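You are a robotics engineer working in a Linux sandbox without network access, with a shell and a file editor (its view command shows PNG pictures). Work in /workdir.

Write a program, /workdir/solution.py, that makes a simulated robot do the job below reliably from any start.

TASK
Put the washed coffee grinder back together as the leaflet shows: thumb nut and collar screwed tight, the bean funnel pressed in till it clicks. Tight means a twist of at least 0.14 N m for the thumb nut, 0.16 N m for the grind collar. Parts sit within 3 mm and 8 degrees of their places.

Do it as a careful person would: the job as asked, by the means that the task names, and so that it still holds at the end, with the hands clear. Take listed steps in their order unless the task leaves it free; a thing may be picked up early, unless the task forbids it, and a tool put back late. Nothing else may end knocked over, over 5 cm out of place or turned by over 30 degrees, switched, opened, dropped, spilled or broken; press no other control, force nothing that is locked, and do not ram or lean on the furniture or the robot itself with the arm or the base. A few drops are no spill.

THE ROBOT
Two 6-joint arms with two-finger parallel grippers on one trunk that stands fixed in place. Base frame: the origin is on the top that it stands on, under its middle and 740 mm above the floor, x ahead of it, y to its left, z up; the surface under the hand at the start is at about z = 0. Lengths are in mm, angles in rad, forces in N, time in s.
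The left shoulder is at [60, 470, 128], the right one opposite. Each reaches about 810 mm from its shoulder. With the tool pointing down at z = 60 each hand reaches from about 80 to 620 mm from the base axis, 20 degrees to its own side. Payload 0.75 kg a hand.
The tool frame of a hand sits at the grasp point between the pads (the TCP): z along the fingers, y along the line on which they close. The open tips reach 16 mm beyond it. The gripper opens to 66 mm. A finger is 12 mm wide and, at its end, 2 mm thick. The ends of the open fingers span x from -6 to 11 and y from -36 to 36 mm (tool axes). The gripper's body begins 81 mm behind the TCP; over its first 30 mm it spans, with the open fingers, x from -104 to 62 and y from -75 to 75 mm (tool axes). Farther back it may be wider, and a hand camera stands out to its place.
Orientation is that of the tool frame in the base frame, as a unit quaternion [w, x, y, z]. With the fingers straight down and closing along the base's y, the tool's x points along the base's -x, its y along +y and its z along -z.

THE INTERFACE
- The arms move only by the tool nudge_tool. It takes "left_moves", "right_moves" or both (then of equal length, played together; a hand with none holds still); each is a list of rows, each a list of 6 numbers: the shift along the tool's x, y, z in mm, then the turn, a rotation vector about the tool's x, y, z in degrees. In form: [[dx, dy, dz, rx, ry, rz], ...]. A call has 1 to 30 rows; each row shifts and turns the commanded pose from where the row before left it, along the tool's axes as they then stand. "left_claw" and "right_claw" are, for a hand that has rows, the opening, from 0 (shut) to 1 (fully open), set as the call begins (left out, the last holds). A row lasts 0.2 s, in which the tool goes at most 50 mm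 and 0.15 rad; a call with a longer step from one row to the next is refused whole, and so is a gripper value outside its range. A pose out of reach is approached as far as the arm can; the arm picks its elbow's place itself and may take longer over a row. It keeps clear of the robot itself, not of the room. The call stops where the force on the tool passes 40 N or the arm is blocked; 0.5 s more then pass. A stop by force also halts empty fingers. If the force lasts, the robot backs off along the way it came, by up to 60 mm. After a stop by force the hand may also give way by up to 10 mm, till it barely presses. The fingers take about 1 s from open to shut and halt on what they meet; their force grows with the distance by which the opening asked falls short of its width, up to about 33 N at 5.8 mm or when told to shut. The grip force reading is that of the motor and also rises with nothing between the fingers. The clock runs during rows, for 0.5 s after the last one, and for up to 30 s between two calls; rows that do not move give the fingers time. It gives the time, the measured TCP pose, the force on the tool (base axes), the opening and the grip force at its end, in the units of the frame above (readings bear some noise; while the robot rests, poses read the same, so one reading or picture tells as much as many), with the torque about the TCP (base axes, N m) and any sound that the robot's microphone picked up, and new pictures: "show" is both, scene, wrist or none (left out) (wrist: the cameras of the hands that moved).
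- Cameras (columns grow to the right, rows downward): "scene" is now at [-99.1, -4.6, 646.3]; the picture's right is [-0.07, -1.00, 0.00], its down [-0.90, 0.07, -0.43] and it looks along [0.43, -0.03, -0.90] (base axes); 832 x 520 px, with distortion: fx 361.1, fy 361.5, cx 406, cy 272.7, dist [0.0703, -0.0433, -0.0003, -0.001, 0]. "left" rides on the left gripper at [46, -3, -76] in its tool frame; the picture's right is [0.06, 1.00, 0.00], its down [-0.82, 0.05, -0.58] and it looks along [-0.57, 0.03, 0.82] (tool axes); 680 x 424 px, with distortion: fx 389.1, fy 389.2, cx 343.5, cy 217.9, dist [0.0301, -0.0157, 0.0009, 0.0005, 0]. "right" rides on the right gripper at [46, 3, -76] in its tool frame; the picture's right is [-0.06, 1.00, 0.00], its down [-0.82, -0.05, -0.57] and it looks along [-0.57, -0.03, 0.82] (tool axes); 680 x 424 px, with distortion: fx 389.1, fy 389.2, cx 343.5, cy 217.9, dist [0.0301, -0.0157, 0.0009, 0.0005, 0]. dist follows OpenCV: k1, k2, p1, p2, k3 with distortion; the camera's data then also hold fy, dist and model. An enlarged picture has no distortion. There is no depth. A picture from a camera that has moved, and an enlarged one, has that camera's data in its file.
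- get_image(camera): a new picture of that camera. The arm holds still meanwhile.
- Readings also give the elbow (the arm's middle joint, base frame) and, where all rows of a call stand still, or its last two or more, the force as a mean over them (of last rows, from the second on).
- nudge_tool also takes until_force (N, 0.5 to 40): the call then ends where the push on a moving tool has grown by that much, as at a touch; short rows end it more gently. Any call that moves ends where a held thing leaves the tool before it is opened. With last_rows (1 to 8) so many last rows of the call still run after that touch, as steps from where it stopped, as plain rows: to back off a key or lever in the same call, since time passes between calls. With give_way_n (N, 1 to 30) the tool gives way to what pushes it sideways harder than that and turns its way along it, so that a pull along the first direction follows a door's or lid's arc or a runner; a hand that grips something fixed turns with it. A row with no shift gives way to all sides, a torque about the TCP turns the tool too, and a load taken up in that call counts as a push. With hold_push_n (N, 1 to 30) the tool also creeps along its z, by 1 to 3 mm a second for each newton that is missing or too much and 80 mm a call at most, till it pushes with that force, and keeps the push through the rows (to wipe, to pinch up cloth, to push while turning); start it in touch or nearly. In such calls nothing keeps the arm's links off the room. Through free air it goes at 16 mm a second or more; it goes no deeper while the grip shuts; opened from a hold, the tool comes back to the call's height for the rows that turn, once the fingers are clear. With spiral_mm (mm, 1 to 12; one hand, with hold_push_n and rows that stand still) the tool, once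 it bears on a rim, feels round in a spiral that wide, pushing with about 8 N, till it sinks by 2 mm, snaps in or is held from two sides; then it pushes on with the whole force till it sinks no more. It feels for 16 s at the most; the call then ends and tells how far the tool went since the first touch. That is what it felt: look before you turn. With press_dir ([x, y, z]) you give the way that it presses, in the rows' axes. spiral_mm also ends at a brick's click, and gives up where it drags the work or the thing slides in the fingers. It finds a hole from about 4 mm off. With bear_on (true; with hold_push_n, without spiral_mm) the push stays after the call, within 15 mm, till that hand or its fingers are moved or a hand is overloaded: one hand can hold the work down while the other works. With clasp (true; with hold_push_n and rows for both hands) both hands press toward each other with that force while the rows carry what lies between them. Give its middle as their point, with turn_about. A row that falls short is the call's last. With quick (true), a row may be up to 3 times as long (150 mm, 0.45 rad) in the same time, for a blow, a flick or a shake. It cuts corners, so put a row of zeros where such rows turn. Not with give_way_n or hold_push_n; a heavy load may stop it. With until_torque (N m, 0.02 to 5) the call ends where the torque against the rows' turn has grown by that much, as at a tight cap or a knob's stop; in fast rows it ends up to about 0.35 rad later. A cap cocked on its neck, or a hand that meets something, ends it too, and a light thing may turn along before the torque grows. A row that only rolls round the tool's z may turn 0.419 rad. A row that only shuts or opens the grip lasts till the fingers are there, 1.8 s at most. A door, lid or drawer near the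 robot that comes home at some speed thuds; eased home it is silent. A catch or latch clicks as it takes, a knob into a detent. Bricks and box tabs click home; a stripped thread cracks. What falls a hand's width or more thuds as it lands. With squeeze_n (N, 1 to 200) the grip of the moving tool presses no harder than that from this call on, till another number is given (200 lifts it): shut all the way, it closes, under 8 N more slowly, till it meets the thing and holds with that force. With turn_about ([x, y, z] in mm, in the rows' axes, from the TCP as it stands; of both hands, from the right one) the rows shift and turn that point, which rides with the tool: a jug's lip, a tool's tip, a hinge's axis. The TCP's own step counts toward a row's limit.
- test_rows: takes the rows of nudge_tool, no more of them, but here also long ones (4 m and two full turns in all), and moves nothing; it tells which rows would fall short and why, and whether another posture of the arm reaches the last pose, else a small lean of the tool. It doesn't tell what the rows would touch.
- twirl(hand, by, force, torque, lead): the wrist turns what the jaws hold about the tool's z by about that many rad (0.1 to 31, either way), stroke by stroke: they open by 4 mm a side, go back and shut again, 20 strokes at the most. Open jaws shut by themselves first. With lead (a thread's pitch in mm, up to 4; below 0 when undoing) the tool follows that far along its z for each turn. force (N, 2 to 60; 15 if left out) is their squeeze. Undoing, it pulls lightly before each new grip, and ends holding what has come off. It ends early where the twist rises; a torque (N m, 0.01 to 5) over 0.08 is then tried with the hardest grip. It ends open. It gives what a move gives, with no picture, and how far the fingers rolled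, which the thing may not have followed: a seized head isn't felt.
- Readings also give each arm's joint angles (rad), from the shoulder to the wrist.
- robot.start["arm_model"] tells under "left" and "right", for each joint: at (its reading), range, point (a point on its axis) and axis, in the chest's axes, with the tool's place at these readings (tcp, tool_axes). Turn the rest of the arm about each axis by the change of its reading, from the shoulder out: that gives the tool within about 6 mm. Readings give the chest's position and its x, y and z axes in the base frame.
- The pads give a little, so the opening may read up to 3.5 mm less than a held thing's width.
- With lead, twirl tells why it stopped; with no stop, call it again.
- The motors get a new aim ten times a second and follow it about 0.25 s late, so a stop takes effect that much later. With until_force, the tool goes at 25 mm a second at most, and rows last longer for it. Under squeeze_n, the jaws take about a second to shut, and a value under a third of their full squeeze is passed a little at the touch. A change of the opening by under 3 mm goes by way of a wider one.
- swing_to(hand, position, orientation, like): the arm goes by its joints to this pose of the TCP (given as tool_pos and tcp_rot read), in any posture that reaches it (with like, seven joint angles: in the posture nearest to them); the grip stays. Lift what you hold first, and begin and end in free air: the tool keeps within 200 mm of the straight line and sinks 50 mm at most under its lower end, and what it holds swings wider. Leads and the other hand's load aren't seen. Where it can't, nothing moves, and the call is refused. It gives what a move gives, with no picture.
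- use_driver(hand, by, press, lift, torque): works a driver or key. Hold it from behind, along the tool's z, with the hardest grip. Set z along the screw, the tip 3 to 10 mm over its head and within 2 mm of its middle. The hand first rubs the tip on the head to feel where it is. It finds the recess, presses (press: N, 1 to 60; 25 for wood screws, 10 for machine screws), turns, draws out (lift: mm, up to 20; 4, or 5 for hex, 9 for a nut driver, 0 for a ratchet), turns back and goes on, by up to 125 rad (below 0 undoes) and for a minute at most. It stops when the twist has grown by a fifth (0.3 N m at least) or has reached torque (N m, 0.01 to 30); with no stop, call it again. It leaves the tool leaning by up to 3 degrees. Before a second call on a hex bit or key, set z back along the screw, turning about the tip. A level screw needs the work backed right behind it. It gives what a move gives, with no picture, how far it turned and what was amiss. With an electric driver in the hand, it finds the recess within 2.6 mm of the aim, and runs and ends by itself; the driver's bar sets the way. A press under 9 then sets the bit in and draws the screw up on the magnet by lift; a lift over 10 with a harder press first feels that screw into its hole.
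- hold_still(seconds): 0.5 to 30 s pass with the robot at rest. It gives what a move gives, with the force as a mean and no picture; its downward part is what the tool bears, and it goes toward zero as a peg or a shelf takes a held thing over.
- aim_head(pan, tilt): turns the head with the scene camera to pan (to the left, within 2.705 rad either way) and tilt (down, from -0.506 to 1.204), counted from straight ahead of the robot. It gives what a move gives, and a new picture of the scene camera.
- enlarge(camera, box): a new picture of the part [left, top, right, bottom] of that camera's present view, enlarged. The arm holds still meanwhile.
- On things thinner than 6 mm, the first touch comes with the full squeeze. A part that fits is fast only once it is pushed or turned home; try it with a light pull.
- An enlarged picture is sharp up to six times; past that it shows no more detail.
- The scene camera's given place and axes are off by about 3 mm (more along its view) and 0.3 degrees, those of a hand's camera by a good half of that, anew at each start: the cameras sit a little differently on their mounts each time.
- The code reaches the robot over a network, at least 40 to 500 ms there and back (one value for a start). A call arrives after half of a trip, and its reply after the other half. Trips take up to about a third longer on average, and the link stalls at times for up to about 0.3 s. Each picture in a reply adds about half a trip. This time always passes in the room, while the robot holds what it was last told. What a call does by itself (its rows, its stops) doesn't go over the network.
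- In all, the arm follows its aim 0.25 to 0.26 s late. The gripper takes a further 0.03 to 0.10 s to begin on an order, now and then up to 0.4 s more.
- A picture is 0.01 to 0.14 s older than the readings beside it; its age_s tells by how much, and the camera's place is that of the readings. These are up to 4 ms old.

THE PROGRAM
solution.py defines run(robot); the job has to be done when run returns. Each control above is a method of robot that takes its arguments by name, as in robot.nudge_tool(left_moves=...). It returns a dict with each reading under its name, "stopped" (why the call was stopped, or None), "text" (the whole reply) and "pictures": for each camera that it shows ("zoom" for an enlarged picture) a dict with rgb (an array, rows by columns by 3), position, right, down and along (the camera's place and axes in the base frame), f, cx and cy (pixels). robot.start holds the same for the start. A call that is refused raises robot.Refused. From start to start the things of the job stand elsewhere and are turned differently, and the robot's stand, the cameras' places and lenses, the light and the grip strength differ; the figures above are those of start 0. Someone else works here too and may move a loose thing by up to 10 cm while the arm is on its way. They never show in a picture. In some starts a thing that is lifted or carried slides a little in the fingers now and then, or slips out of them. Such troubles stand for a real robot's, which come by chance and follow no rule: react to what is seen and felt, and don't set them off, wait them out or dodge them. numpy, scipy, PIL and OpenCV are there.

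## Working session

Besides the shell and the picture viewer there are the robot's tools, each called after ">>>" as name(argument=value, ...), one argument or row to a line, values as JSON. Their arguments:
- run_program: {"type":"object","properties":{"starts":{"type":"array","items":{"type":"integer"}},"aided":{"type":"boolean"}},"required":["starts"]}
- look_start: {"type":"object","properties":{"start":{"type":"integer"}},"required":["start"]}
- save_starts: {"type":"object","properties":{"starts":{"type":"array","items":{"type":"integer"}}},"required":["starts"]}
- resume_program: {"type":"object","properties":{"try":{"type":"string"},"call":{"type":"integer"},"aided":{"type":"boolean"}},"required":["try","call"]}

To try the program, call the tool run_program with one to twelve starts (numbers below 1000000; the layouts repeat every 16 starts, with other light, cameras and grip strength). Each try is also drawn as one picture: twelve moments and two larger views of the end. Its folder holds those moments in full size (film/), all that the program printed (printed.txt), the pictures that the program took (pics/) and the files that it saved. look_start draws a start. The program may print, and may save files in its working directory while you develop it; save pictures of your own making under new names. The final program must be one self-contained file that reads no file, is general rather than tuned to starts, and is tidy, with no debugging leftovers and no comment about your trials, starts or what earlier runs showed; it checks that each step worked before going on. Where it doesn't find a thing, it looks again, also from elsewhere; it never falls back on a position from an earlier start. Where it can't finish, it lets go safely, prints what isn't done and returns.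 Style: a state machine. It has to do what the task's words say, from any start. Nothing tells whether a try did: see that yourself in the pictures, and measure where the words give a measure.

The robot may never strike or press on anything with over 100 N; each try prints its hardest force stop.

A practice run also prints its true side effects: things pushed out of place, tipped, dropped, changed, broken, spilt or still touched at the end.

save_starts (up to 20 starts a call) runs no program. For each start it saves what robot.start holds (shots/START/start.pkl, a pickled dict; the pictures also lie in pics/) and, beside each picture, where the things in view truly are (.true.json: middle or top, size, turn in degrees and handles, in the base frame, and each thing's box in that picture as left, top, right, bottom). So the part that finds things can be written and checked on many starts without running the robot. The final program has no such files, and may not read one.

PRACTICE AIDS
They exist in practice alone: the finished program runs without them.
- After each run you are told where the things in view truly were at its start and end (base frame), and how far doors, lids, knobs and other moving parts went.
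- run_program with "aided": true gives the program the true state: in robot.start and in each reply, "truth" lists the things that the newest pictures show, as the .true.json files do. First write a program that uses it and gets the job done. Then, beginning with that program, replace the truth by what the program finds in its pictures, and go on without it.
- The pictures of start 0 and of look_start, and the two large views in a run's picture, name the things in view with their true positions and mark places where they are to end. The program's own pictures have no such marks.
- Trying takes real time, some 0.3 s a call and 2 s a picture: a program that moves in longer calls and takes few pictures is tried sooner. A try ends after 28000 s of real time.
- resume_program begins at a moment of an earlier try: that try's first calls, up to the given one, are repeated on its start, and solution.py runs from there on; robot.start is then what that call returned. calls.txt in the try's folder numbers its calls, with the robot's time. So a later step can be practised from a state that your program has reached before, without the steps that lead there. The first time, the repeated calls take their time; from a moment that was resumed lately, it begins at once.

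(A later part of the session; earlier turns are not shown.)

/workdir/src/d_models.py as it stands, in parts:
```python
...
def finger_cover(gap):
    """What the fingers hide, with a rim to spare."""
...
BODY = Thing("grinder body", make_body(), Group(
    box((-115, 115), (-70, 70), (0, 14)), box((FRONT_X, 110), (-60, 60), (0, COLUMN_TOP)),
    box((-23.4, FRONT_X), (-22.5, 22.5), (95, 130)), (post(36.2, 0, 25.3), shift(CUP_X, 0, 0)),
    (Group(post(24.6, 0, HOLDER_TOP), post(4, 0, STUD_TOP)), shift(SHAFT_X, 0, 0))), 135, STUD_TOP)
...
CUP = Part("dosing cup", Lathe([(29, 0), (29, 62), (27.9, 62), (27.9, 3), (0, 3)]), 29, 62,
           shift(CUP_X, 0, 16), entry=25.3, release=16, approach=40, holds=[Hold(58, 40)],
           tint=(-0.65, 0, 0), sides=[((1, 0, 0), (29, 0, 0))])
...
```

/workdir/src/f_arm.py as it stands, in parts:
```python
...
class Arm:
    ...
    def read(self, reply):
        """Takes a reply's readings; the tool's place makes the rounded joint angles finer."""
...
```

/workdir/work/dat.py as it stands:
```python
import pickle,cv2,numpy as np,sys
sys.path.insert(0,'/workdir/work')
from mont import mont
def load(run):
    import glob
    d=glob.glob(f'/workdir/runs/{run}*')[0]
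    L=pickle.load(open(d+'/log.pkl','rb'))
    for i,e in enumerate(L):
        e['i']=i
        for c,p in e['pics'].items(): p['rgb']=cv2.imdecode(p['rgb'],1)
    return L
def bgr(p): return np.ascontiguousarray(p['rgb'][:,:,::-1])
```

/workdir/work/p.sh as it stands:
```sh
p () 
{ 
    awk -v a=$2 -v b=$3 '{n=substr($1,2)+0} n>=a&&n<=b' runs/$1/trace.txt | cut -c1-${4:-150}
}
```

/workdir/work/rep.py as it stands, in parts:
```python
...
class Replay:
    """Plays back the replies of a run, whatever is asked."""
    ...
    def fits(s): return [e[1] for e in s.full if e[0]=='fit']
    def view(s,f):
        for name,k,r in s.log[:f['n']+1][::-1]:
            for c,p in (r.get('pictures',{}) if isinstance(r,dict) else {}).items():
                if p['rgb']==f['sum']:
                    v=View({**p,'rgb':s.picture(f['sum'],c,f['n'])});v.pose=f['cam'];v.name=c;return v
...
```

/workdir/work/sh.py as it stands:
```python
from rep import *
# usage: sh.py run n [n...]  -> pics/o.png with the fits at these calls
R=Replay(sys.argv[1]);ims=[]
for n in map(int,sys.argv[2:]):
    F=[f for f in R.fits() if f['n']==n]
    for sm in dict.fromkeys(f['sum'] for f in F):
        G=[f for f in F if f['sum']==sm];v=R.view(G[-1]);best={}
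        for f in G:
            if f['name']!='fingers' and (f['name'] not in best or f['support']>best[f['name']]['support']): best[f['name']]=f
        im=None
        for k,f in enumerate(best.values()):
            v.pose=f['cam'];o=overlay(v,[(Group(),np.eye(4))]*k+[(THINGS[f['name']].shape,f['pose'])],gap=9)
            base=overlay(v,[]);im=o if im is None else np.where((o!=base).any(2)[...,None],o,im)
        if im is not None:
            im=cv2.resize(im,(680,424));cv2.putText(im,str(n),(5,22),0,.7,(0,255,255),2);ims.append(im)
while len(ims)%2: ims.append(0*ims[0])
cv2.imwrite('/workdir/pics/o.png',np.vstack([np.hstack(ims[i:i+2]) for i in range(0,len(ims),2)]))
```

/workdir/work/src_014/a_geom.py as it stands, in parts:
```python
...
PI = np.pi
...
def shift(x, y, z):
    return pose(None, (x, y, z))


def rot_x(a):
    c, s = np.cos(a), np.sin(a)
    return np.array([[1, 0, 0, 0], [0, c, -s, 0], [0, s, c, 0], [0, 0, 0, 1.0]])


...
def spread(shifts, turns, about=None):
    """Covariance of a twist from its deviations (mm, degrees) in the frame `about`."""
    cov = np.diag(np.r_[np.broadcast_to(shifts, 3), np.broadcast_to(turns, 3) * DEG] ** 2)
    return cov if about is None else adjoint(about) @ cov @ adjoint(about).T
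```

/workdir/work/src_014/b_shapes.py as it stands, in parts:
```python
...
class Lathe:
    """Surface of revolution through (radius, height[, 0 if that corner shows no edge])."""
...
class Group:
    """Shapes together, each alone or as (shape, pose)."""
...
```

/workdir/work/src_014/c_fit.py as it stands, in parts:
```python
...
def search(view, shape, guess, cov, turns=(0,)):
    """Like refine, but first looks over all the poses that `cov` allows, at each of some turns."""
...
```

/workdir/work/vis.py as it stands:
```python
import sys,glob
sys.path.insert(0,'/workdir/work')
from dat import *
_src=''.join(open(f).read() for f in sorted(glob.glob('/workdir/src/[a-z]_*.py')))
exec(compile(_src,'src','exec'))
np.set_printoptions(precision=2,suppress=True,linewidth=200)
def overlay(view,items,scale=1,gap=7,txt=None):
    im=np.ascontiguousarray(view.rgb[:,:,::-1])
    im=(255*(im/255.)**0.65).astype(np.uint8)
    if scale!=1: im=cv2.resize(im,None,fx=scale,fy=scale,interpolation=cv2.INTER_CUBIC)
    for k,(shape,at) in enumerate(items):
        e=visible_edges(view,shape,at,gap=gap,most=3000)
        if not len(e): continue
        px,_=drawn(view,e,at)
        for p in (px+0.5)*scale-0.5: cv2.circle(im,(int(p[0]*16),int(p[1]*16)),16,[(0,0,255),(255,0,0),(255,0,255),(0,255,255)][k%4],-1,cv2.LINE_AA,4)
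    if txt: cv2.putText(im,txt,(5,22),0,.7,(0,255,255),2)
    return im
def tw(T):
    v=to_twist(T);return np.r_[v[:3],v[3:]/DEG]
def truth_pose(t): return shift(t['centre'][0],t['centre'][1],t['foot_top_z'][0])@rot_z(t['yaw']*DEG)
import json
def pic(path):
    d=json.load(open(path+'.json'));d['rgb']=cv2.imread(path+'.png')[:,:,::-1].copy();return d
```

```bash
cd /workdir && for r in runs/013_* runs/014_* runs/017_*; do echo "== $r"; awk '/===== funnel lid/{f=1} f' $r/trace.txt | grep -E "=====|sighted|TRUTH|blocked$|seated" | cut -c1-120 | head -12; done 2>/dev/null | head -170; python - <<'E'
import json,glob
f=sorted(glob.glob('/workdir/shots/*/pics/*scene.true.json'))[0]
print(open(f).read()[:3000])
E
```

```text
== runs/013_start32
#480 996s ===== funnel lid right at [ 367.5 -461.9] lean 32 skew [0. 0. 0.] rest None
#498 1032s    sighted [ -4.8  -5.5 301.9] doubt 0.90
#498 1032s    TRUTH funnel lid [-3.1 -5. ] [300.0, 334.0] yaw -170.0 tilt 1 | body [325.0, -10.0, 99.0] -90.0 0
#501 1036s    sighted [ -0.3  -1.4 293.9] doubt 0.72
#501 1036s    TRUTH funnel lid [ 0.9 -1. ] [293.0, 326.0] yaw -170.0 tilt 1 | body [325.0, -10.0, 99.0] -90.0 0
#508 1048s    seated funnel lid [-0.2 -0.   0.1] tilt 0.1
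#508 1048s    TRUTH funnel lid [-0.1  0. ] [278.0, 309.0] yaw -170.0 tilt 0 | body [325.0, -10.0, 99.0] -90.0 0
== runs/013_start33
== runs/013_start34
#432 819s ===== funnel lid right at [ 470.9 -313.6] lean 0 skew [0. 0. 0.] rest [ 110. -120.]
#453 853s ===== funnel lid left at [ 110.2 -120.2] lean 16 skew [0. 0. 0.] rest None
#467 879s    sighted [-10.    0.2 308.3] doubt 0.79
#467 879s    TRUTH funnel lid [-8.1  1. ] [307.0, 340.0] yaw -173.0 tilt 1 | body [325.0, 90.0, 99.0] -90.0 0
#471 885s    sighted [ -2.4   1.  294.6] doubt 0.67
#471 885s    TRUTH funnel lid [-0.1  1. ] [294.0, 325.0] yaw -173.0 tilt 0 | body [325.0, 90.0, 99.0] -90.0 0
#484 904s    seated funnel lid [-0.1 -0.1  0.3] tilt 0.1
#484 904s    TRUTH funnel lid [0.9 0. ] [278.0, 309.0] yaw -173.0 tilt 0 | body [325.0, 90.0, 99.0] -90.0 0
== runs/013_start36
#475 898s ===== funnel lid right at [ 367.9 -337.4] lean 0 skew [0. 0. 0.] rest [ 230. -160.]
#499 932s ===== funnel lid left at [ 233.2 -161.5] lean 32 skew [0. 0. 0.] rest None
#520 967s    sighted [-14.1   5.9 304.3] doubt 0.84
#520 967s    TRUTH funnel lid [-11.1   5. ] [302.0, 335.0] yaw 73.0 tilt 1 | body [375.0, 41.0, 99.0] -91.0 0
#524 972s    sighted [ -0.7  -1.5 291.7] doubt 0.71
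#524 972s    TRUTH funnel lid [ 1.9 -2. ] [290.0, 322.0] yaw 74.0 tilt 0 | body [375.0, 41.0, 99.0] -91.0 0
#541 1010s    seated funnel lid [-0.1 -0.2  0.2] tilt 0.4
#541 1010s    TRUTH funnel lid [ 0.9 -3. ] [278.0, 309.0] yaw 74.0 tilt 0 | body [375.0, 41.0, 99.0] -91.0 0
== runs/013_start45
#537 1166s ===== funnel lid right at [ 445.4 -525.7] lean 32 skew [0. 0. 0.] rest None
#553 1198s    sighted [  4.2 -17.9 314.8] doubt 1.04
#553 1198s    TRUTH funnel lid [  5.9 -19. ] [313.0, 348.0] yaw 147.0 tilt 1 | body [374.0, -59.0, 99.0] -91.0 0
#557 1206s    sighted [  0.7  -3.6 294.7] doubt 0.85
#557 1206s    TRUTH funnel lid [ 2.9 -4. ] [294.0, 326.0] yaw 148.0 tilt 0 | body [374.0, -59.0, 99.0] -91.0 0
#568 1226s    seated funnel lid [-0.1  0.1  0.1] tilt 0.4
#568 1226s    TRUTH funnel lid [0.9 0. ] [278.0, 309.0] yaw 149.0 tilt 0 | body [374.0, -59.0, 99.0] -91.0 0
== runs/013_start47
#411 777s ===== funnel lid right at [ 432.6 -386.8] lean 24 skew [0. 0. 0.] rest None
#429 806s    sighted [ -6.1 -15.5 309.4] doubt 0.63
#429 806s    TRUTH funnel lid [ -4.1 -18. ] [307.0, 342.0] yaw 123.0 tilt 2 | body [274.0, -7.0, 99.0] -92.0 0
#433 811s    sighted [  0.3  -1.7 295. ] doubt 0.55
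#433 811s    TRUTH funnel lid [ 2.9 -4. ] [295.0, 326.0] yaw 124.0 tilt 0 | body [274.0, -7.0, 99.0] -92.0 0
#449 855s -- blocked
#452 858s    sighted [ -3.9   0.8 290.2] doubt 0.57
#452 858s    TRUTH funnel lid [-2.1 -2. ] [289.0, 322.0] yaw 123.0 tilt 0 | body [274.0, -7.0, 99.0] -92.0 0
#455 861s    sighted [ -0.2  -0.6 294.6] doubt 0.52
#455 861s    TRUTH funnel lid [ 1.9 -3. ] [294.0, 326.0] yaw 123.0 tilt 0 | body [274.0, -7.0, 99.0] -92.0 0
#466 887s    seated funnel lid [-0.3  0.1  0.2] tilt 0.0
#466 887s    TRUTH funnel lid [-1.1 -1. ] [278.0, 309.0] yaw 123.0 tilt 0 | body [274.0, -7.0, 99.0] -92.0 0
== runs/014_start35
#453 848s ===== funnel lid left at [ 197.3 -146.4] lean 24 skew [0. 0. 0.] rest None
#475 886s    sighted [ -6.9   2.  307.9] doubt 0.59
#475 886s    TRUTH funnel lid [-7.1  2. ] [308.0, 340.0] yaw -109.0 tilt 1 | body [225.0, 40.0, 99.0] -90.0 0
#479 891s    sighted [ -0.3   1.7 291.8] doubt 0.52
#479 891s    TRUTH funnel lid [-0.1  1. ] [292.0, 324.0] yaw -109.0 tilt 0 | body [225.0, 40.0, 99.0] -90.0 0
#494 911s    seated funnel lid [ 0.1 -0.3  0. ] tilt 0.4
#494 911s    TRUTH funnel lid [-0.1 -1. ] [278.0, 309.0] yaw -108.0 tilt 0 | body [225.0, 40.0, 99.0] -90.0 0
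== runs/014_start37
#425 809s ===== funnel lid right at [ 416.5 -286. ] lean 40 skew [0. 0. 0.] rest None
#440 835s    sighted [ -0.6   0.8 304.9] doubt 1.07
#440 835s    TRUTH funnel lid [-2.1  1. ] [306.0, 339.0] yaw 19.0 tilt 1 | body [275.0, 40.0, 99.0] -90.0 0
#444 840s    sighted [  0.9   0.  289.9] doubt 0.93
#444 840s    TRUTH funnel lid [-1.1  0. ] [291.0, 324.0] yaw 19.0 tilt 1 | body [275.0, 40.0, 99.0] -90.0 0
#452 852s    seated funnel lid [-0.1  0.4 -0. ] tilt 0.3
#452 852s    TRUTH funnel lid [-1.1  0. ] [278.0, 309.0] yaw 19.0 tilt 0 | body [275.0, 40.0, 99.0] -90.0 0
== runs/014_start38
#509 1037s ===== funnel lid right at [ 444.8 -486.9] lean 32 skew [0. 0. 0.] rest None
#528 1071s    sighted [  1.8 -17.3 306.4] doubt 0.96
#528 1071s    TRUTH funnel lid [  0.9 -17.2] [305.0, 339.0] yaw -84.0 tilt 1 | body [373.0, -54.0, 99.0] -93.0 0
#532 1078s    sighted [  0.8  -2.5 295.2] doubt 0.78
#532 1078s    TRUTH funnel lid [ 0.9 -2.2] [295.0, 327.0] yaw -85.0 tilt 0 | body [373.0, -54.0, 99.0] -93.0 0
#541 1091s    seated funnel lid [0.1 0.  0.5] tilt 0.2
#541 1091s    TRUTH funnel lid [ 0.9 -0.2] [278.0, 309.0] yaw -84.0 tilt 0 | body [373.0, -54.0, 99.0] -93.0 0
== runs/014_start39
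#484 997s ===== funnel lid right at [ 324.6 -506.2] lean 32 skew [0. 0. 0.] rest None
#502 1031s    sighted [-13.1  -6.2 303.3] doubt 1.08
#502 1031s    TRUTH funnel lid [-13.1  -6. ] [302.0, 337.0] yaw 94.0 tilt 2 | body [375.0, -60.0, 99.0] -90.0 0
#506 1037s    sighted [ -1.5  -0.7 292.6] doubt 0.86
#506 1037s    TRUTH funnel lid [-2.1  0. ] [293.0, 325.0] yaw 94.0 tilt 0 | body [375.0, -60.0, 99.0] -90.0 0
#514 1049s    seated funnel lid [0.2 0.3 0.6] tilt 0.3
#514 1049s    TRUTH funnel lid [-0.1  1. ] [278.0, 309.0] yaw 94.0 tilt 0 | body [375.0, -60.0, 99.0] -90.0 0
== runs/014_start40
#536 1046s ===== funnel lid right at [ 463.  -462.1] lean 32 skew [0. 0. 0.] rest None
#556 1077s    sighted [  3.8 -17.7 310.7] doubt 0.98
#556 1077s    TRUTH funnel lid [  0.1 -18.3] [310.0, 345.0] yaw 146.0 tilt 1 | body [370.0, -48.0, 99.0] -96.0 0
#560 1083s    sighted [  0.7  -3.1 294.3] doubt 0.79
#560 1083s    TRUTH funnel lid [-0.9 -3.3] [296.0, 328.0] yaw 146.0 tilt 0 | body [370.0, -48.0, 99.0] -96.0 0
#571 1098s    seated funnel lid [ 0.  -0.  -0.2] tilt 0.2
#571 1098s    TRUTH funnel lid [ 0.1 -0.3] [278.0, 309.0] yaw 147.0 tilt 0 | body [370.0, -48.0, 99.0] -96.0 0
== runs/014_start41
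#460 924s ===== funnel lid right at [ 465.  -350.7] lean 0 skew [0. 0. 0.] rest [ 190. -120.]
#482 961s ===== funnel lid left at [ 189.5 -120. ] lean 24 skew [0. 0. 0.] rest None
#501 996s    sighted [ -7.1   1.  306.2] doubt 0.91
#501 996s    TRUTH funnel lid [-8.1  1. ] [306.0, 340.0] yaw -100.0 tilt 1 | body [325.0, 90.0, 99.0] -90.0 0
#505 1002s    sighted [ -4.8  -1.9 293.2] doubt 0.75
#505 1002s    TRUTH funnel lid [-6.1 -2. ] [294.0, 326.0] yaw -100.0 tilt 0 | body [325.0, 90.0, 99.0] -90.0 0
#514 1015s    seated funnel lid [-0.1  0.4 -0.3] tilt 0.3
#514 1015s    TRUTH funnel lid [-1.1  0. ] [278.0, 309.0] yaw -99.0 tilt 0 | body [325.0, 90.0, 99.0] -90.0 0
== runs/014_start42
== runs/014_start43
== runs/014_start44
#566 1116s ===== funnel lid right at [ 465.2 -260.2] lean 24 skew [0. 0. 0.] rest None
#581 1139s    sighted [  2.3  -8.  306.6] doubt 0.86
#581 1139s    TRUTH funnel lid [ 2.  -7.9] [307.0, 339.0] yaw 154.0 tilt 1 | body [322.0, -52.0, 99.0] -95.0 0
#584 1142s    sighted [  0.5  -1.5 291.3] doubt 0.69
#584 1142s    TRUTH funnel lid [ 0.  -0.9] [292.0, 324.0] yaw 156.0 tilt 0 | body [322.0, -52.0, 99.0] -95.0 0
#593 1154s    seated funnel lid [ 0.1 -0.1  0.4] tilt 0.1
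#593 1154s    TRUTH funnel lid [1.  0.1] [278.0, 309.0] yaw 156.0 tilt 0 | body [322.0, -52.0, 99.0] -95.0 0
== runs/014_start46
#464 938s ===== funnel lid right at [ 484.8 -314.7] lean 0 skew [0. 0. 0.] rest [ 230. -120.]
#489 977s ===== funnel lid left at [ 231.4 -119.2] lean 32 skew [0. 0. 0.] rest None
#508 1009s    sighted [ -4.6   2.5 307.1] doubt 0.98
#508 1009s    TRUTH funnel lid [-5.1  3. ] [307.0, 340.0] yaw 109.0 tilt 1 | body [375.0, 40.0, 99.0] -90.0 0
#512 1014s    sighted [ -3.2  -4.5 289.6] doubt 0.82
#512 1014s    TRUTH funnel lid [-3.1 -5. ] [290.0, 322.0] yaw 110.0 tilt 1 | body [375.0, 40.0, 99.0] -90.0 0
#524 1032s    seated funnel lid [0.  0.5 0.4] tilt 0.2
#524 1032s    TRUTH funnel lid [-0.1  1. ] [278.0, 309.0] yaw 111.0 tilt 0 | body [375.0, 40.0, 99.0] -90.0 0
== runs/017_start33
#545 1267s ===== funnel lid right at [ 487.4 -346.9   -0. ] tilt 0 lean 40 skew [0. 0. 0.] rest None
#560 1294s    sighted [ -2.    4.1 304.2] doubt 1.70
#560 1294s    TRUTH funnel lid [2.9 6. ] [300.0, 332.0] yaw -94.0 tilt 1 | body [325.0, 40.0, 99.0] -90.0 0
#564 1300s    sighted [  0.2  -0.4 292.8] doubt 1.47
#564 1300s    TRUTH funnel lid [4.9 1. ] [288.0, 322.0] yaw -95.0 tilt 1 | body [325.0, 40.0, 99.0] -90.0 0
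#570 1312s -- blocked
#576 1319s    sighted [ -1.4   0.6 305.5] doubt 1.50
#576 1319s    TRUTH funnel lid [3.9 2. ] [301.0, 334.0] yaw -95.0 tilt 1 | body [325.0, 40.0, 99.0] -90.0 0
#579 1324s    sighted [  0.1  -0.1 292.3] doubt 1.27
#579 1324s    TRUTH funnel lid [4.9 1. ] [287.0, 321.0] yaw -95.0 tilt 1 | body [325.0, 40.0, 99.0] -90.0 0
#581 1329s -- blocked
#587 1336s    sighted [  0.5   0.2 305.8] doubt 1.34
{"time_s": 0.0, "things": [{"name": "dosing cup", "centre": [71.0, 110.0, 31.0], "size": [58.0, 58.0, 62.0], "yaw": 31.0, "tilt": 0, "foot_top_z": [0.0, 62.0], "box": [313, 315, 353, 357]}, {"name": "grounds chute", "centre": [210.0, 274.0, 22.0], "size": [36.0, 54.0, 44.0], "yaw": 54.0, "tilt": 0, "foot_top_z": [0.0, 44.0], "box": [226, 258, 266, 292]}, {"name": "sweeper wheel", "centre": [120.0, -42.0, 5.0], "size": [42.0, 42.0, 9.0], "yaw": -66.0, "tilt": 0, "foot_top_z": [0.0, 9.0], "box": [408, 298, 430, 321]}, {"name": "cone burr", "centre": [430.0, 129.0, 11.0], "size": [29.0, 29.0, 22.0], "yaw": -90.0, "tilt": 0, "foot_top_z": [0.0, 22.0], "box": [323, 172, 337, 189]}, {"name": "ring burr", "centre": [529.0, -30.0, 12.0], "size": [50.0, 44.0, 23.0], "yaw": -173.0, "tilt": 0, "foot_top_z": [0.0, 23.0]}, {"name": "silicone seal", "centre": [293.0, 287.0, 5.0], "size": [50.0, 50.0, 9.0], "yaw": 9.0, "tilt": 0, "foot_top_z": [0.0, 9.0], "box": [236, 228, 264, 252]}, {"name": "finger guard", "centre": [167.0, -240.0, 28.0], "size": [60.0, 60.0, 55.0], "yaw": 32.0, "tilt": 0, "foot_top_z": [0.0, 55.0], "box": [502, 265, 534, 295]}, {"name": "funnel lid", "centre": [367.0, -463.0, 16.0], "size": [114.0, 114.0, 31.0], "yaw": -5.0, "tilt": 0, "foot_top_z": [0.0, 31.0], "box": [576, 165, 633, 210]}, {"name": "thumb nut", "centre": [106.0, 323.0, 7.0], "size": [25.0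, 25.0, 14.0], "yaw": 71.0, "tilt": 0, "foot_top_z": [0.0, 14.0], "box": [208, 322, 226, 339]}, {"name": "grind collar", "centre": [424.0, 274.0, 27.0], "size": [59.0, 59.0, 54.0], "yaw": 142.0, "tilt": 0, "foot_top_z": [0.0, 54.0], "box": [239, 160, 277, 200]}, {"name": "bean funnel", "centre": [398.0, -214.0, 40.0], "size": [111.0, 111.0, 80.0], "yaw": 129.0, "tilt": 0, "foot_top_z": [0.0, 80.0], "box": [464, 139, 521, 195]}, {"name": "grinder body", "centre": [325.0, -10.0, 99.0], "size": [140.0, 230.0, 198.0], "yaw": -90.0, "tilt": 0, "foot_top_z": [0.0, 198.0], "box": [358, 123, 434, 269]}, {"name": "leaflet", "centre": [588.0, 276.0, 133.0], "size": [420.0, 193.0, 265.0], "yaw": -92.0, "tilt": 0, "foot_top_z": [0.0, 265.0], "box": [99, -11, 359, 167]}]}
```

```bash
cd /workdir && source work/p.sh; p 017_start33 0 85 150 | grep -v "fit grinder" | head -90; cd work; python sh.py 017_start33 60 62 67 70; cat rep.py; grep -h sighted ../runs/01[347]*/trace.txt | awk '{print $NF}' | sort -n | awk '{a[NR]=$1} END{print NR, a[int(NR*.5)],a[int(NR*.8)],a[int(NR*.9)],a[int(NR*.95)]}'
```

```text
#0 104s -- choose
#0 104s -- survey
#8 110s    fit silicone seal  0.96 n74 s0 [-0. -0.  0.  0. -0.  0.]
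#8 110s    fit sweeper wheel  0.84 n111 s0 [-0.1  0.   0.   0.  -0.  -1.2]
#8 110s    fit thumb nut  0.90 n37 s0 [-0.1 -0.  -0.  -0.   0.   0. ]
#8 110s    fit grind collar  0.75 n108 s0 [-0.1 -0.   0.1  0.  -0.   0. ]
#8 110s    fit cone burr  0.73 n39 s0 [-0.1 -0.  -0.  -0.   0.   0.1]
#8 110s    fit funnel lid  0.67 n101 s0 [ 0.1 -0.2 -0.3  0.   0.  -0. ]
#8 110s    fit ring burr  0.63 n76 s0 [-0.1 -0.2 -0.1 -0.   0.   0.2]
#8 110s    fit finger guard  0.61 n116 s0 [ 0.2 -0.1 -0.   0.   0.  -0. ]
#8 110s    fit bean funnel  0.56 n378 s0 [ 0.3 -0.1 -0.2  0.   0.  -0. ]
#8 110s    missing ['dosing cup', 'grounds chute'] True
#8 110s -- calibrate
#9 139s    gap 66.0 -> 66.1 0.0
#12 146s    gap 36 -> 36.1 0.1
#14 149s -- calibrate
#18 161s    gap 36 -> 36.1 0.1
#20 165s -- calibrate
#20 165s -- seek
#21 167s    gap 66.0 -> 66.1 0.0
#23 172s -- seek
#25 191s    fit grounds chute  0.80 n104 s0 [-0.1  0.2 -0.2 -0.   0.  -0.1]
#25 191s -- seek
#27 205s    gap 66.0 -> 66.1 0.1
#29 210s -- seek
#31 214s -- seek
#33 219s -- seek
#36 226s -- seek
#38 232s -- seek
#41 241s -- seek
#44 250s -- seek
#46 254s -- seek
#48 260s -- seek
#50 267s -- seek
#50 267s TROUBLE seek the dosing cup is not to be found
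#50 267s    TRUTH dosing cup [  -9.8 -310. ] [-2.0, 60.0] yaw -145.0 tilt 90 | body [325.0, 40.0, 99.0] -90.0 0
#50 267s -- recover
#50 267s -- choose
#50 267s -- survey
#58 272s    fit grounds chute  0.59 n12 s0 [ 0. -0.  0.  0. -0. -0.]
#58 272s    fit sweeper wheel  0.84 n111 s0 [-0.  -0.   0.   0.  -0.  -0.1]
#58 272s    fit cone burr  0.73 n39 s0 [-0.  -0.  -0.   0.   0.   0.1]
#58 272s    fit thumb nut  0.90 n37 s0 [ 0. -0. -0. -0.  0.  0.]
#58 272s    fit ring burr  0.63 n75 s0 [ 0.   0.  -0.  -0.   0.  -0.1]
#58 272s    fit grind collar  0.75 n108 s0 [-0. -0.  0.  0. -0. -0.]
#58 272s    fit silicone seal  0.96 n74 s0 [-0.  0.  0.  0. -0. -0.]
#58 272s    fit bean funnel  0.55 n378 s0 [ 0.  -0.  -0.1  0.   0.  -0. ]
#58 272s    fit finger guard  0.62 n116 s0 [-0.  0. -0.  0.  0. -0.]
#58 272s    fit funnel lid  0.68 n101 s0 [ 0.1 -0.1 -0.1  0.   0.  -0. ]
#58 272s    fit dosing cup  0.29 n109 s0 [-0.3 -0.4 -2.8  1.2  0.9  0. ]
#58 272s    fit dosing cup  0.61 n104 s0 [-0.  -0.1 -0.2 -0.2  0.   0. ]
#58 272s    missing [] True
#58 272s -- calibrate
#58 272s -- seek
#58 272s -- choose
#58 272s ===== dosing cup right at [ 269.1 -297.1   29. ] tilt 90 lean 40 skew [0. 0. 0.] rest None
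#58 272s -- approach
#60 300s    fit dosing cup  0.53 n141 s1 [-0.3 -3.7 -0.2  0.4 -0.  -0.5]
#60 300s    fit dosing cup wide 0.53 n141 s0 [-0.1 -3.7 -0.2  0.6 -0.  -0.1]
#60 300s    fit cone burr  0.57 n38 s1 [-1.  -0.   0.5  0.1  0.   0.2]
#60 300s    fit bean funnel  0.63 n157 s3 [-0.8  1.1  2.   0.3 -0.4  0.5]
#60 300s -- hover
#62 305s    fit dosing cup  0.51 n202 s3 [-0.2  0.5  2.9 -0.1 -0.3 -0.4]
#62 305s    fit dosing cup wide 0.54 n205 s1 [-0.7  0.9  3.5  0.8  0.4  0. ]
#62 305s -- take
#65 310s    gap 0 -> 56.8 33.0
#67 313s    fit dosing cup  0.48 n286 s0 [-0.   0.5  0.4  0.5  0.3  0.3]
#67 313s    fit dosing cup wide 0.53 n273 s3 [ 5.6 -0.9 -0.9  0.1 -0.6  0.1]
#67 313s -- carry
#70 325s -- align
#71 326s    fit dosing cup  0.50 n272 s1 [ 0.2 -0.1  0.3 -0.1 -0.1 -0. ]
#71 326s    fit dosing cup wide 0.58 n279 s1 [-2.3  1.   1.1  0.4 -0.2  0. ]
#71 326s    sighted [-2.7 -0.5 39.5] doubt 0.47
#71 326s    TRUTH dosing cup [-2.8 -2. ] [40.0, 103.0] yaw 150.0 tilt 179 | body [325.0, 40.0, 99.0] -90.0 0
#74 331s    fit dosing cup  0.58 n276 s0 [-0.1  0.  -0.   0.   0.  -0. ]
#74 331s    fit dosing cup wide 0.58 n278 s0 [-0.1  0.   0.   0.   0.   0. ]
#74 331s    sighted [ 0.1  0.1 33.2] doubt 0.38
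#74 331s    TRUTH dosing cup [-0.8 -1. ] [34.0, 96.0] yaw 150.0 tilt 180 | body [325.0, 40.0, 99.0] -90.0 0
#82 342s    aligned [-1.1  0.4 31.2]
#82 342s -- insert
#83 345s    push 2 [-0.8 -0.2 24.5] F [0.3, 1.4, 2.9] M [-0.21, 0.04, -0.13] gap 56.3
#84 346s    push 2 [-0.4  0.2 18.9] F [-0.4, 1.8, 2.8] M [-0.18, 0.06, -0.15] gap 56.3
#85 348s    push 2 [-0.5 -0.  16. ] F [-0.5, 1.8, 4.0] M [-0.19, 0.04, -0.17] gap 56.3
#85 348s -- let_go
from vis import *
import os
class Replay:
    """Plays back the replies of a run, whatever is asked."""
    class Refused(Exception): pass
    def __init__(s,run):
        s.dir=glob.glob(f'/workdir/runs/{run}')[0];s.full=pickle.load(open(s.dir+'/log.pkl','rb'))
        s.log=[e for e in s.full if e[0] not in('fit','drive')];s.i=0
        s.files=sorted(glob.glob(s.dir+'/pics/*.png'));s.truth={}
        s.start=s.reply(0)
    def reply(s,i):
        r=dict(s.log[i][2]);r['pictures']={c:dict(p) for c,p in r['pictures'].items()}
        for c,p in r['pictures'].items():
            p['rgb']=s.picture(p['rgb'],c,i)
        for t in r.get('truth',[]): s.truth[t['name']]=t
        return r
    def picture(s,total,cam='',near=0):
        fs=sorted([f for f in s.files if f.endswith(cam+'.png')],key=lambda f:abs(int(os.path.basename(f).split('_')[0])-near))
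        for f in fs:
            im=cv2.imread(f)[:,:,::-1]
            if int(im.sum())==total: return im.copy()
        raise KeyError(total)
    def __getattr__(s,name):
        def f(**k):
            s.i+=1
            while s.log[s.i][0]!=name: s.reply(s.i);s.i+=1
            return s.reply(s.i)
        return f
    def fits(s): return [e[1] for e in s.full if e[0]=='fit']
    def view(s,f):
        for name,k,r in s.log[:f['n']+1][::-1]:
            for c,p in (r.get('pictures',{}) if isinstance(r,dict) else {}).items():
                if p['rgb']==f['sum']:
                    v=View({**p,'rgb':s.picture(f['sum'],c,f['n'])});v.pose=f['cam'];v.name=c;return v
def true_pose(t): return truth_pose(t)@rot_z(PI/2*(t['name'] in('leaflet','grinder body')))
THINGS={t.name:t for t in [BODY,LEAFLET]+PARTS}
354 0.46 0.58 0.79 0.98
```

View /workdir/pics/o.png

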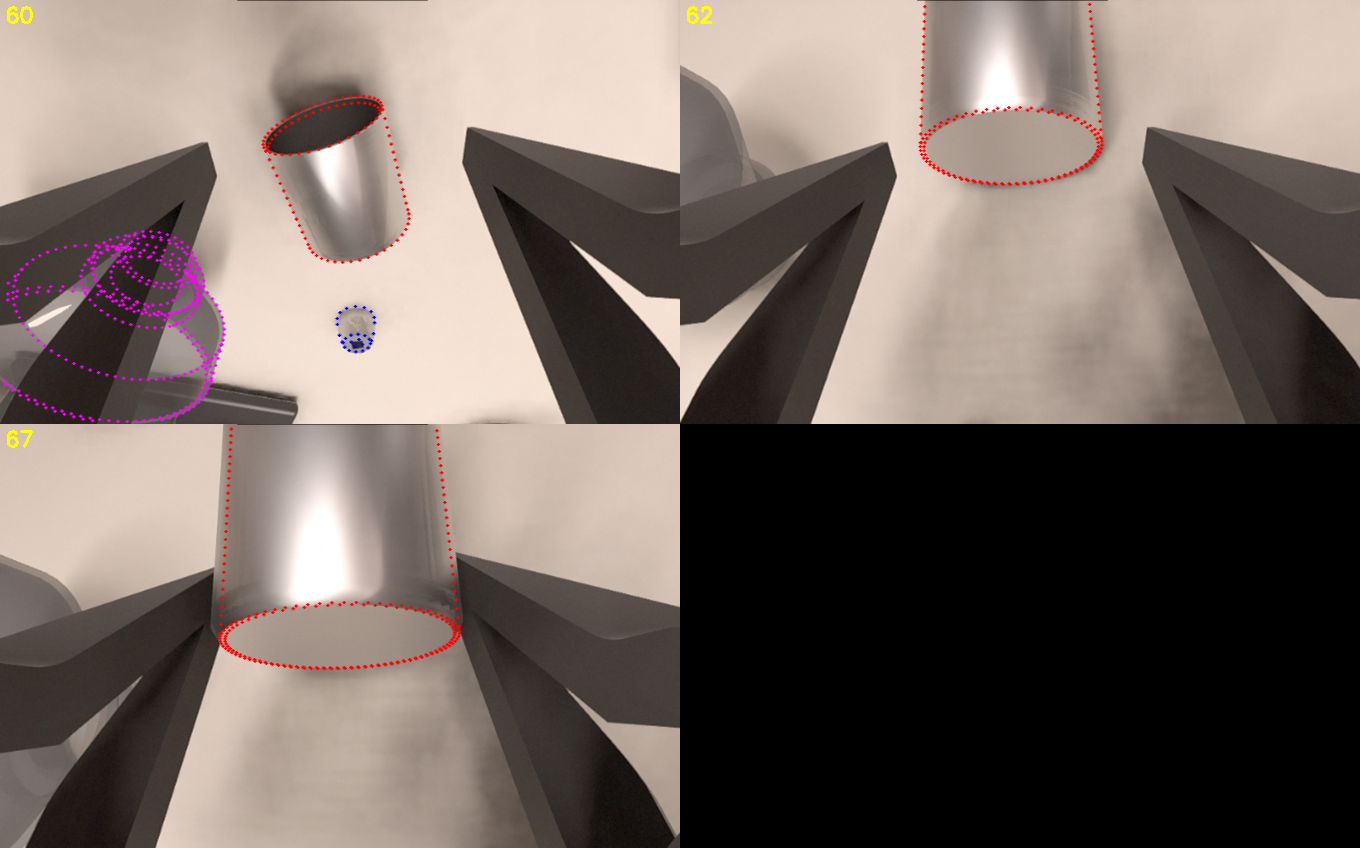

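```bash
cd /workdir/work && cat > t31.py <<'E'
from rep import *
R=Replay('017_start33')
shapes={'old':CUP.shape,
 'fillet':Lathe([(0,0),(26.5,0),(28.3,0.8,0),(29,2.6,0),(29,62),(27.9,62),(27.9,3),(0,3)]),
 'fillet2':Lathe([(0,0),(27.5,0),(29,2,0),(29,62),(27.9,62),(27.9,3),(0,3)])}
flip=shift(0,0,31)@rot_x(PI)@shift(0,0,-31)
for n in (58,60,62,67,71,74,88):
    F=[f for f in R.fits() if f['n']==n and f['name']=='dosing cup']
    if not F: continue
    f=F[-1];v=R.view(f)
    if v is None: continue
    v.blockers=[Group((finger_cover(g),t)) for t,g in f['tools'].values()]
    out=[]
    for k,s in shapes.items():
        for T in (np.eye(4),flip):
            fit=search(v,s,f['pose']@T,spread(3,2))
            out.append('%.2f(%d)'%(fit.support,fit.count))
        out.append('|')
    print(n,*out)
# upright cups in other runs
for run in ('014_start35','014_start37','014_start38','014_start40','013_start32'):
    R=Replay(run)
    ns=sorted({f['n'] for f in R.fits() if f['name']=='dosing cup'})
    for n in ns[1:]:
        f=[f for f in R.fits() if f['n']==n and f['name']=='dosing cup'][-1];v=R.view(f)
        if v is None: continue
        v.blockers=[Group((finger_cover(g),t)) for t,g in f['tools'].values()]+[Group((BODY.shape,f['things']['grinder body']))]
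        out=[]
        for k,s in shapes.items():
            for T in (np.eye(4),flip):
                fit=search(v,s,f['pose']@T,spread(3,2))
                out.append('%.2f(%d)'%(fit.support,fit.count))
            out.append('|')
        print(run,n,v.name,*out)
E
python t31.py; cat vis.py
```

```text
60 0.52(141) 0.68(164) | 0.62(108) 0.75(142) | 0.66(112) 0.75(155) |
62 0.56(204) 0.58(177) | 0.56(206) 0.80(119) | 0.57(205) 0.83(122) |
67 0.53(273) 0.52(241) | 0.53(275) 0.61(167) | 0.53(275) 0.63(173) |
71 0.59(278) 0.58(243) | 0.58(280) 0.80(168) | 0.58(278) 0.80(173) |
74 0.58(281) 0.57(244) | 0.58(280) 0.80(168) | 0.58(279) 0.81(175) |
014_start35 25 right 0.70(202) 0.58(176) | 0.75(180) 0.44(120) | 0.76(179) 0.55(119) |
014_start35 27 right 0.84(269) 0.63(225) | 0.85(270) 0.62(129) | 0.84(271) 0.70(133) |
014_start35 33 right 0.82(350) 0.57(288) | 0.83(344) 0.59(190) | 0.83(344) 0.77(195) |
014_start35 36 right 0.87(336) 0.62(275) | 0.87(335) 0.59(183) | 0.87(337) 0.80(186) |
014_start35 39 right 0.89(336) 0.64(275) | 0.89(335) 0.62(183) | 0.89(337) 0.81(186) |
014_start35 53 right 0.82(211) 0.58(180) | 0.82(213) 0.64(95) | 0.81(212) 0.67(95) |
014_start35 71 left 0.18(38) 0.15(34) | 0.16(38) 0.12(16) | 0.16(38) 0.21(18) |
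014_start37 23 right 0.57(200) 0.52(173) | 0.61(176) 0.48(121) | 0.62(175) 0.62(119) |
014_start37 25 right 0.80(260) 0.56(212) | 0.80(260) 0.54(127) | 0.80(260) 0.70(130) |
014_start37 30 right 0.82(333) 0.64(284) | 0.82(325) 0.62(185) | 0.83(325) 0.80(187) |
014_start37 32 right 0.82(333) 0.62(276) | 0.81(325) 0.65(185) | 0.81(325) 0.79(187) |
014_start37 33 right 0.80(333) 0.61(276) | 0.80(325) 0.65(185) | 0.80(325) 0.79(187) |
014_start37 46 right 0.79(257) 0.64(214) | 0.78(257) 0.62(124) | 0.79(257) 0.72(126) |
014_start37 59 left 0.27(95) 0.26(75) | 0.27(95) 0.34(34) | 0.27(95) 0.29(58) |
014_start37 60 zoom 0.84(190) 0.73(161) | 0.86(171) 0.59(106) | 0.86(171) 0.74(120) |
014_start37 63 left 0.31(132) 0.36(122) | 0.30(135) 0.39(59) | 0.31(133) 0.36(62) |
014_start37 64 zoom 0.76(188) 0.69(172) | 0.77(170) 0.62(98) | 0.77(170) 0.72(120) |
014_start38 23 right 0.68(203) 0.60(175) | 0.73(180) 0.54(121) | 0.73(179) 0.62(119) |
014_start38 25 right 0.85(265) 0.63(222) | 0.85(264) 0.57(130) | 0.85(265) 0.72(132) |
014_start38 29 right 0.87(331) 0.63(276) | 0.88(321) 0.61(186) | 0.88(323) 0.78(187) |
014_start38 31 right 0.86(333) 0.66(283) | 0.87(321) 0.63(186) | 0.87(323) 0.79(188) |
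014_start38 34 right 0.87(332) 0.64(274) | 0.87(321) 0.64(182) | 0.87(323) 0.81(187) |
014_start38 42 right 0.87(256) 0.67(214) | 0.87(256) 0.66(127) | 0.87(257) 0.78(131) |
014_start38 58 right 0.00(0) 0.00(0) | 0.00(0) 0.00(0) | 0.00(0) 0.00(0) |
014_start40 23 right 0.72(180) 0.61(160) | 0.74(155) 0.66(120) | 0.74(161) 0.77(121) |
014_start40 25 right 0.83(247) 0.54(202) | 0.83(246) 0.77(123) | 0.83(247) 0.79(124) |
014_start40 31 right 0.80(291) 0.59(250) | 0.80(291) 0.54(175) | 0.80(292) 0.75(179) |
014_start40 34 right 0.84(294) 0.65(250) | 0.84(291) 0.60(174) | 0.84(293) 0.81(179) |
014_start40 36 right 0.83(293) 0.64(253) | 0.83(291) 0.59(174) | 0.83(296) 0.81(179) |
014_start40 45 right 0.84(240) 0.64(199) | 0.84(242) 0.66(119) | 0.84(241) 0.75(121) |
014_start40 80 right 0.29(63) 0.28(51) | 0.30(64) 0.23(23) | 0.29(63) 0.29(25) |
013_start32 27 left 0.12(206) 0.12(181) | 0.10(181) 0.13(120) | 0.09(180) 0.15(122) |
013_start32 39 left 0.67(209) 0.64(181) | 0.72(183) 0.56(121) | 0.72(183) 0.67(120) |
013_start32 41 left 0.83(259) 0.67(219) | 0.83(259) 0.60(124) | 0.83(259) 0.75(127) |
013_start32 48 left 0.82(331) 0.61(274) | 0.84(322) 0.61(182) | 0.83(323) 0.78(187) |
013_start32 50 left 0.84(331) 0.64(274) | 0.84(323) 0.62(182) | 0.84(325) 0.77(187) |
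013_start32 52 left 0.86(330) 0.65(274) | 0.86(323) 0.70(183) | 0.86(323) 0.80(187) |
013_start32 64 left 0.87(258) 0.63(214) | 0.86(258) 0.63(124) | 0.87(258) 0.73(126) |
013_start32 118 right 0.00(0) 0.00(0) | 0.00(0) 0.00(0) | 0.00(0) 0.00(0) |
import sys,glob
sys.path.insert(0,'/workdir/work')
from dat import *
_src=''.join(open(f).read() for f in sorted(glob.glob('/workdir/src/[a-z]_*.py')))
exec(compile(_src,'src','exec'))
np.set_printoptions(precision=2,suppress=True,linewidth=200)
def overlay(view,items,scale=1,gap=7,txt=None):
    im=np.ascontiguousarray(view.rgb[:,:,::-1])
    im=(255*(im/255.)**0.65).astype(np.uint8)
    if scale!=1: im=cv2.resize(im,None,fx=scale,fy=scale,interpolation=cv2.INTER_CUBIC)
    for k,(shape,at) in enumerate(items):
        e=visible_edges(view,shape,at,gap=gap,most=3000)
        if not len(e): continue
        px,_=drawn(view,e,at)
        for p in (px+0.5)*scale-0.5: cv2.circle(im,(int(p[0]*16),int(p[1]*16)),16,[(0,0,255),(255,0,0),(255,0,255),(0,255,255)][k%4],-1,cv2.LINE_AA,4)
    if txt: cv2.putText(im,txt,(5,22),0,.7,(0,255,255),2)
    return im
def tw(T):
    v=to_twist(T);return np.r_[v[:3],v[3:]/DEG]
def truth_pose(t): return shift(t['centre'][0],t['centre'][1],t['foot_top_z'][0])@rot_z(t['yaw']*DEG)
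import json
def pic(path):
    d=json.load(open(path+'.json'));d['rgb']=cv2.imread(path+'.png')[:,:,::-1].copy();return d
```

```bash
cd /workdir && cat work/slips.py; for r in 010 011 012 013 014; do python work/slips.py $r; done 2>&1 | head -60; grep -l "left the tool" runs/*/trace.txt runs/*/printed.txt runs/*/calls.txt 2>/dev/null
```

```text
from rep import *
for d in sorted(glob.glob('/workdir/runs/'+sys.argv[1]+'*')):
    try: L=pickle.load(open(d+'/log.pkl','rb'))
    except Exception: continue
    C=[e for e in L if e[0] not in('fit','drive')];grasps=0
    for i,(n,k,r) in enumerate(C):
        if n=='nudge_tool' and (k.get('left_claw')==0 or k.get('right_claw')==0): grasps+=1;g=i
        if isinstance(r,dict) and 'left the tool' in (r.get('stopped') or ''):
            s='left' if 'left hand' in r['stopped'] else 'right';p=C[i-1][2]
            rows=np.array(k[s+'_moves']);row=int(r['stopped'].split('row ')[1].split()[0])
            print(os.path.basename(d),'#',i,'grasp',grasps,'gap',C[g][2][s+'_finger_gap'],'at',C[g][2][s+'_tool_pos'],'t+%.1f'%(r['time']-C[g][2]['time']),'from',p[s+'_tool_pos'],'to',r[s+'_tool_pos'],'row',row,'of',len(rows),'step',norm(rows[row-1,:3]).round(),'gap',r[s+'_finger_gap'],r.get('heard'))
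013_start32 # 141 grasp 4 gap 27.7 at [429.3, 135.7, 20.9] t+2.7 from [427.5, 136.2, 45.8] to [427.7, 136.0, 46.1] row 1 of 1 step 0.0 gap 0.0 None
013_start33 # 33 grasp 1 gap 56.8 at [192.9, -229.9, 61.7] t+5.8 from [191.0, -230.3, 91.5] to [232.0, -122.5, 120.4] row 7 of 15 step 21.0 gap 0.0 None
013_start45 # 318 grasp 16 gap 41.6 at [380.9, 75.8, 22.9] t+6.6 from [381.0, 76.7, 47.1] to [254.5, 131.5, 70.8] row 9 of 25 step 12.0 gap 0.0 None
runs/013_start32/trace.txt
runs/013_start33/trace.txt
runs/013_start45/trace.txt
runs/017_start33/trace.txt
runs/009_start9/printed.txt
runs/010_start2/printed.txt
runs/010_start5/printed.txt
runs/010_start9/printed.txt
```

```bash
cd /workdir && for f in runs/009_start9 runs/010_start2 runs/010_start5 runs/010_start9; do echo == $f; grep -n -B6 -A2 "left the tool" $f/printed.txt | cut -c1-170 | head -24; done; for r in runs/014_*; do echo $r $(grep -c TROUBLE $r/trace.txt) $(grep TROUBLE $r/trace.txt | cut -c1-90 | head -4 | tr '\n' ';'); done
```

```text
== runs/009_start9
19-#19 43s    gap 61.8 -> 61.9 0.2
20-#21 47s    fit fingers OK 0.90 n200 s0 [ 0.06  0.02 -0.12  0.02 -0.01  0.04]
21-#21 47s    fit ring burr OK 0.77 n103 s1 [ 2.38  1.48 -1.54  0.07 -0.22  0.12]
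22-#21 47s -- take
23-#23 50s    fit ring burr OK 0.75 n211 s0 [-0.25  0.09  0.24  0.05  0.11  0.24]
24-#25 54s    gap 0 -> 41.5 32.6
25:   #26 nudge_tool !! {'stopped': 'stopped in row 5 (left hand): the held thing left the tool; the commanded pose is now the measured one', 'stopped in row 5 (left hand
26-#27 58s    fit ring burr BAD 0.18 n142 s0 [-0.35 -0.15 -0.02  0.17  0.49 -0.11]
27-Traceback (most recent call last):
== runs/010_start2
215-  File "solution.py", line 1565, in run
216-    try: job_run(JOB)
217-         ~~~~~~~^^^^^
218-  File "solution.py", line 1557, in job_run
219-    state=RECOVER(j);continue
220-  File "solution.py", line 1614, in RECOVER
221:    if rig.held(arm) and abs(arm.gap-j.grip.width)<4.5 and 'left the tool' not in rig.heard+str([e[2].get('stopped') for e in SPY.log[-6:] if isinstance(e[2],dict)]):
222-                                                                                                                                                                      
223-<run_path>.Trouble: still held
== runs/010_start5
263-  File "solution.py", line 1565, in run
264-    try: job_run(JOB)
265-         ~~~~~~~^^^^^
266-  File "solution.py", line 1557, in job_run
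267-    state=RECOVER(j);continue
268-  File "solution.py", line 1614, in RECOVER
269:    if rig.held(arm) and abs(arm.gap-j.grip.width)<4.5 and 'left the tool' not in rig.heard+str([e[2].get('stopped') for e in SPY.log[-6:] if isinstance(e[2],dict)]):
270-                                                                                                                                                                      
271-<run_path>.Trouble: still held
== runs/010_start9
46-  File "solution.py", line 1565, in run
47-    try: job_run(JOB)
48-         ~~~~~~~^^^^^
49-  File "solution.py", line 1557, in job_run
50-    state=RECOVER(j);continue
51-  File "solution.py", line 1614, in RECOVER
52:    if rig.held(arm) and abs(arm.gap-j.grip.width)<4.5 and 'left the tool' not in rig.heard+str([e[2].get('stopped') for e in SPY.log[-6:] if isinstance(e[2],dict)]): 
53-                                                                                                                                                                       
54-<run_path>.Trouble: still held
runs/014_start35 1 #242 466s TROUBLE set_down the arm was stopped;
runs/014_start37 1 #234 457s TROUBLE align the arm was stopped;
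runs/014_start38 0
runs/014_start39 0
runs/014_start40 5 #372 748s TROUBLE reseat the grind collar does not sit right;#385 780s TROUBLE reseat the grind collar does not sit right;#398 804s TROUBLE reseat the grind collar does not sit right;#411 825s TROUBLE reseat the grind collar does not sit right;
runs/014_start41 0
runs/014_start42 6 #258 515s TROUBLE reseat the ring burr does not sit right;#272 544s TROUBLE reseat the ring burr does not sit right;#285 573s TROUBLE reseat the ring burr does not sit right;#298 601s TROUBLE reseat the ring burr does not sit right;
runs/014_start43 8 #47 137s TROUBLE approach the sweeper wheel is not where it was seen;#59 179s TROUBLE approach the sweeper wheel is not where it was seen;#302 706s TROUBLE reseat the ring burr does not sit right;#316 741s TROUBLE reseat the ring burr does not sit right;
runs/014_start44 3 #278 553s TROUBLE hover the ring burr is not where it was seen;#458 935s TROUBLE blocked the silicone seal does not go in;#477 974s TROUBLE approach the bean funnel is not where it was seen;
runs/014_start46 1 #59 135s TROUBLE hover the grounds chute is not where it was seen;
```

```bash
cd /workdir && grep -n -E "===== (grind collar|thumb nut|ring burr|cone)" -A12 runs/014_start38/trace.txt | grep -E "=====|fit (grind collar|thumb nut|ring burr|cone burr) " | cut -c1-120 | head -30
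```

```text
158:#101 220s ===== cone burr left at [473.3 262.3] lean 0 skew [0. 0. 0.] rest [110. 120.]
161-#104 225s    fit cone burr  0.47 n61 s2 [ 1.2 -4.   1.7 -0.4 -0.2  0. ]
162-#104 225s    fit cone burr wide 0.53 n59 s1 [ 1.9 -4.7  0.5 -0.1 -0.1  0. ]
163-#104 225s    fit cone burr  0.63 n61 s0 [ 0.1 -0.1 -0.1  0.   0.   0.2]
164-#104 225s    fit ring burr  0.73 n95 s2 [ 1.3 -3.7 -0.  -0.3 -0.  -0.1]
165-#104 225s    fit grind collar  0.00 n0 s0 [-0. -0.  0. -0.  0.  0.]
167:#104 225s ===== cone burr left at [474.7 258.5] lean 0 skew [0. 0. 0.] rest [150. 120.]
169-#106 231s    fit cone burr  0.45 n97 s1 [ 0.4 -0.7  0.4  0.1  0.   0.6]
170-#106 231s    fit cone burr wide 0.47 n97 s0 [ 0.5 -1.   0.2  0.  -0.   0.7]
173-#114 243s    fit cone burr  0.55 n109 s1 [ 0.4  0.2  0.8  0.1 -0.5  0.1]
174-#114 243s    fit cone burr wide 0.55 n110 s0 [ 0.3  0.1  1.3 -0.1 -0.8  0.1]
176-#116 248s    fit cone burr  0.57 n110 s0 [-0.1  0.   0.2 -0.  -0.  -0.1]
177-#116 248s    fit cone burr wide 0.58 n110 s0 [-0.2  0.   0.4 -0.1 -0.1 -0.1]
182:#122 262s ===== cone burr right at [149.7 120.6] lean 16 skew [0. 0. 0.] rest None
185-#125 270s    fit cone burr  0.63 n62 s0 [ 0.2 -1.8 -1.3 -0.2 -0.1  0.1]
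186-#125 270s    fit cone burr wide 0.63 n63 s0 [ 0.7 -2.2 -0.5 -0.1 -0.1  0. ]
187-#125 270s    fit thumb nut  0.93 n41 s3 [ 1.   1.4  2.4  0.3 -0.  -0. ]
190-#127 272s    fit cone burr  0.56 n92 s1 [ 1.  -0.7  0.5 -0.  -0.1  0.1]
191-#127 272s    fit cone burr wide 0.58 n92 s0 [ 1.2 -0.9  0.8 -0.   0.   0. ]
194-#138 289s    fit cone burr  0.58 n97 s0 [ 0.1 -0.1  0.5 -0.1 -0.1  0.1]
225:#154 325s ===== thumb nut left at [174.8 251.2] lean 0 skew [0. 0. 0.] rest [110. 120.]
228-#157 331s    fit thumb nut  0.84 n58 s1 [ 2.4  1.3 -0.4  0.2 -0.3  0. ]
229-#157 331s    fit thumb nut wide 0.84 n58 s0 [ 2.4  1.2 -0.6  0.1  0.   0. ]
232-#159 334s    fit thumb nut  0.68 n83 s0 [ 0.6 -0.4  0.   0.   0.1  0. ]
233-#159 334s    fit thumb nut wide 0.68 n83 s0 [ 0.6 -0.5 -0.2  0.   0.   0. ]
236-#167 345s    fit thumb nut  0.86 n66 s0 [ 0.2 -0.1 -0.1  0.1  0.2  0.1]
237-#167 345s    fit thumb nut wide 0.86 n66 s0 [ 0.2 -0.1 -0.2  0.   0.4  0. ]
245:#175 362s ===== thumb nut right at [109.1 118.6] lean 16 skew [0. 0. 0.] rest None
248-#178 370s    fit thumb nut  0.86 n60 s0 [ 2.2 -0.7  0.3 -0.1 -0.2 -0.1]
249-#178 370s    fit thumb nut wide 0.87 n60 s0 [ 2.2 -0.8  0.6  0.  -0.  -0. ]
```

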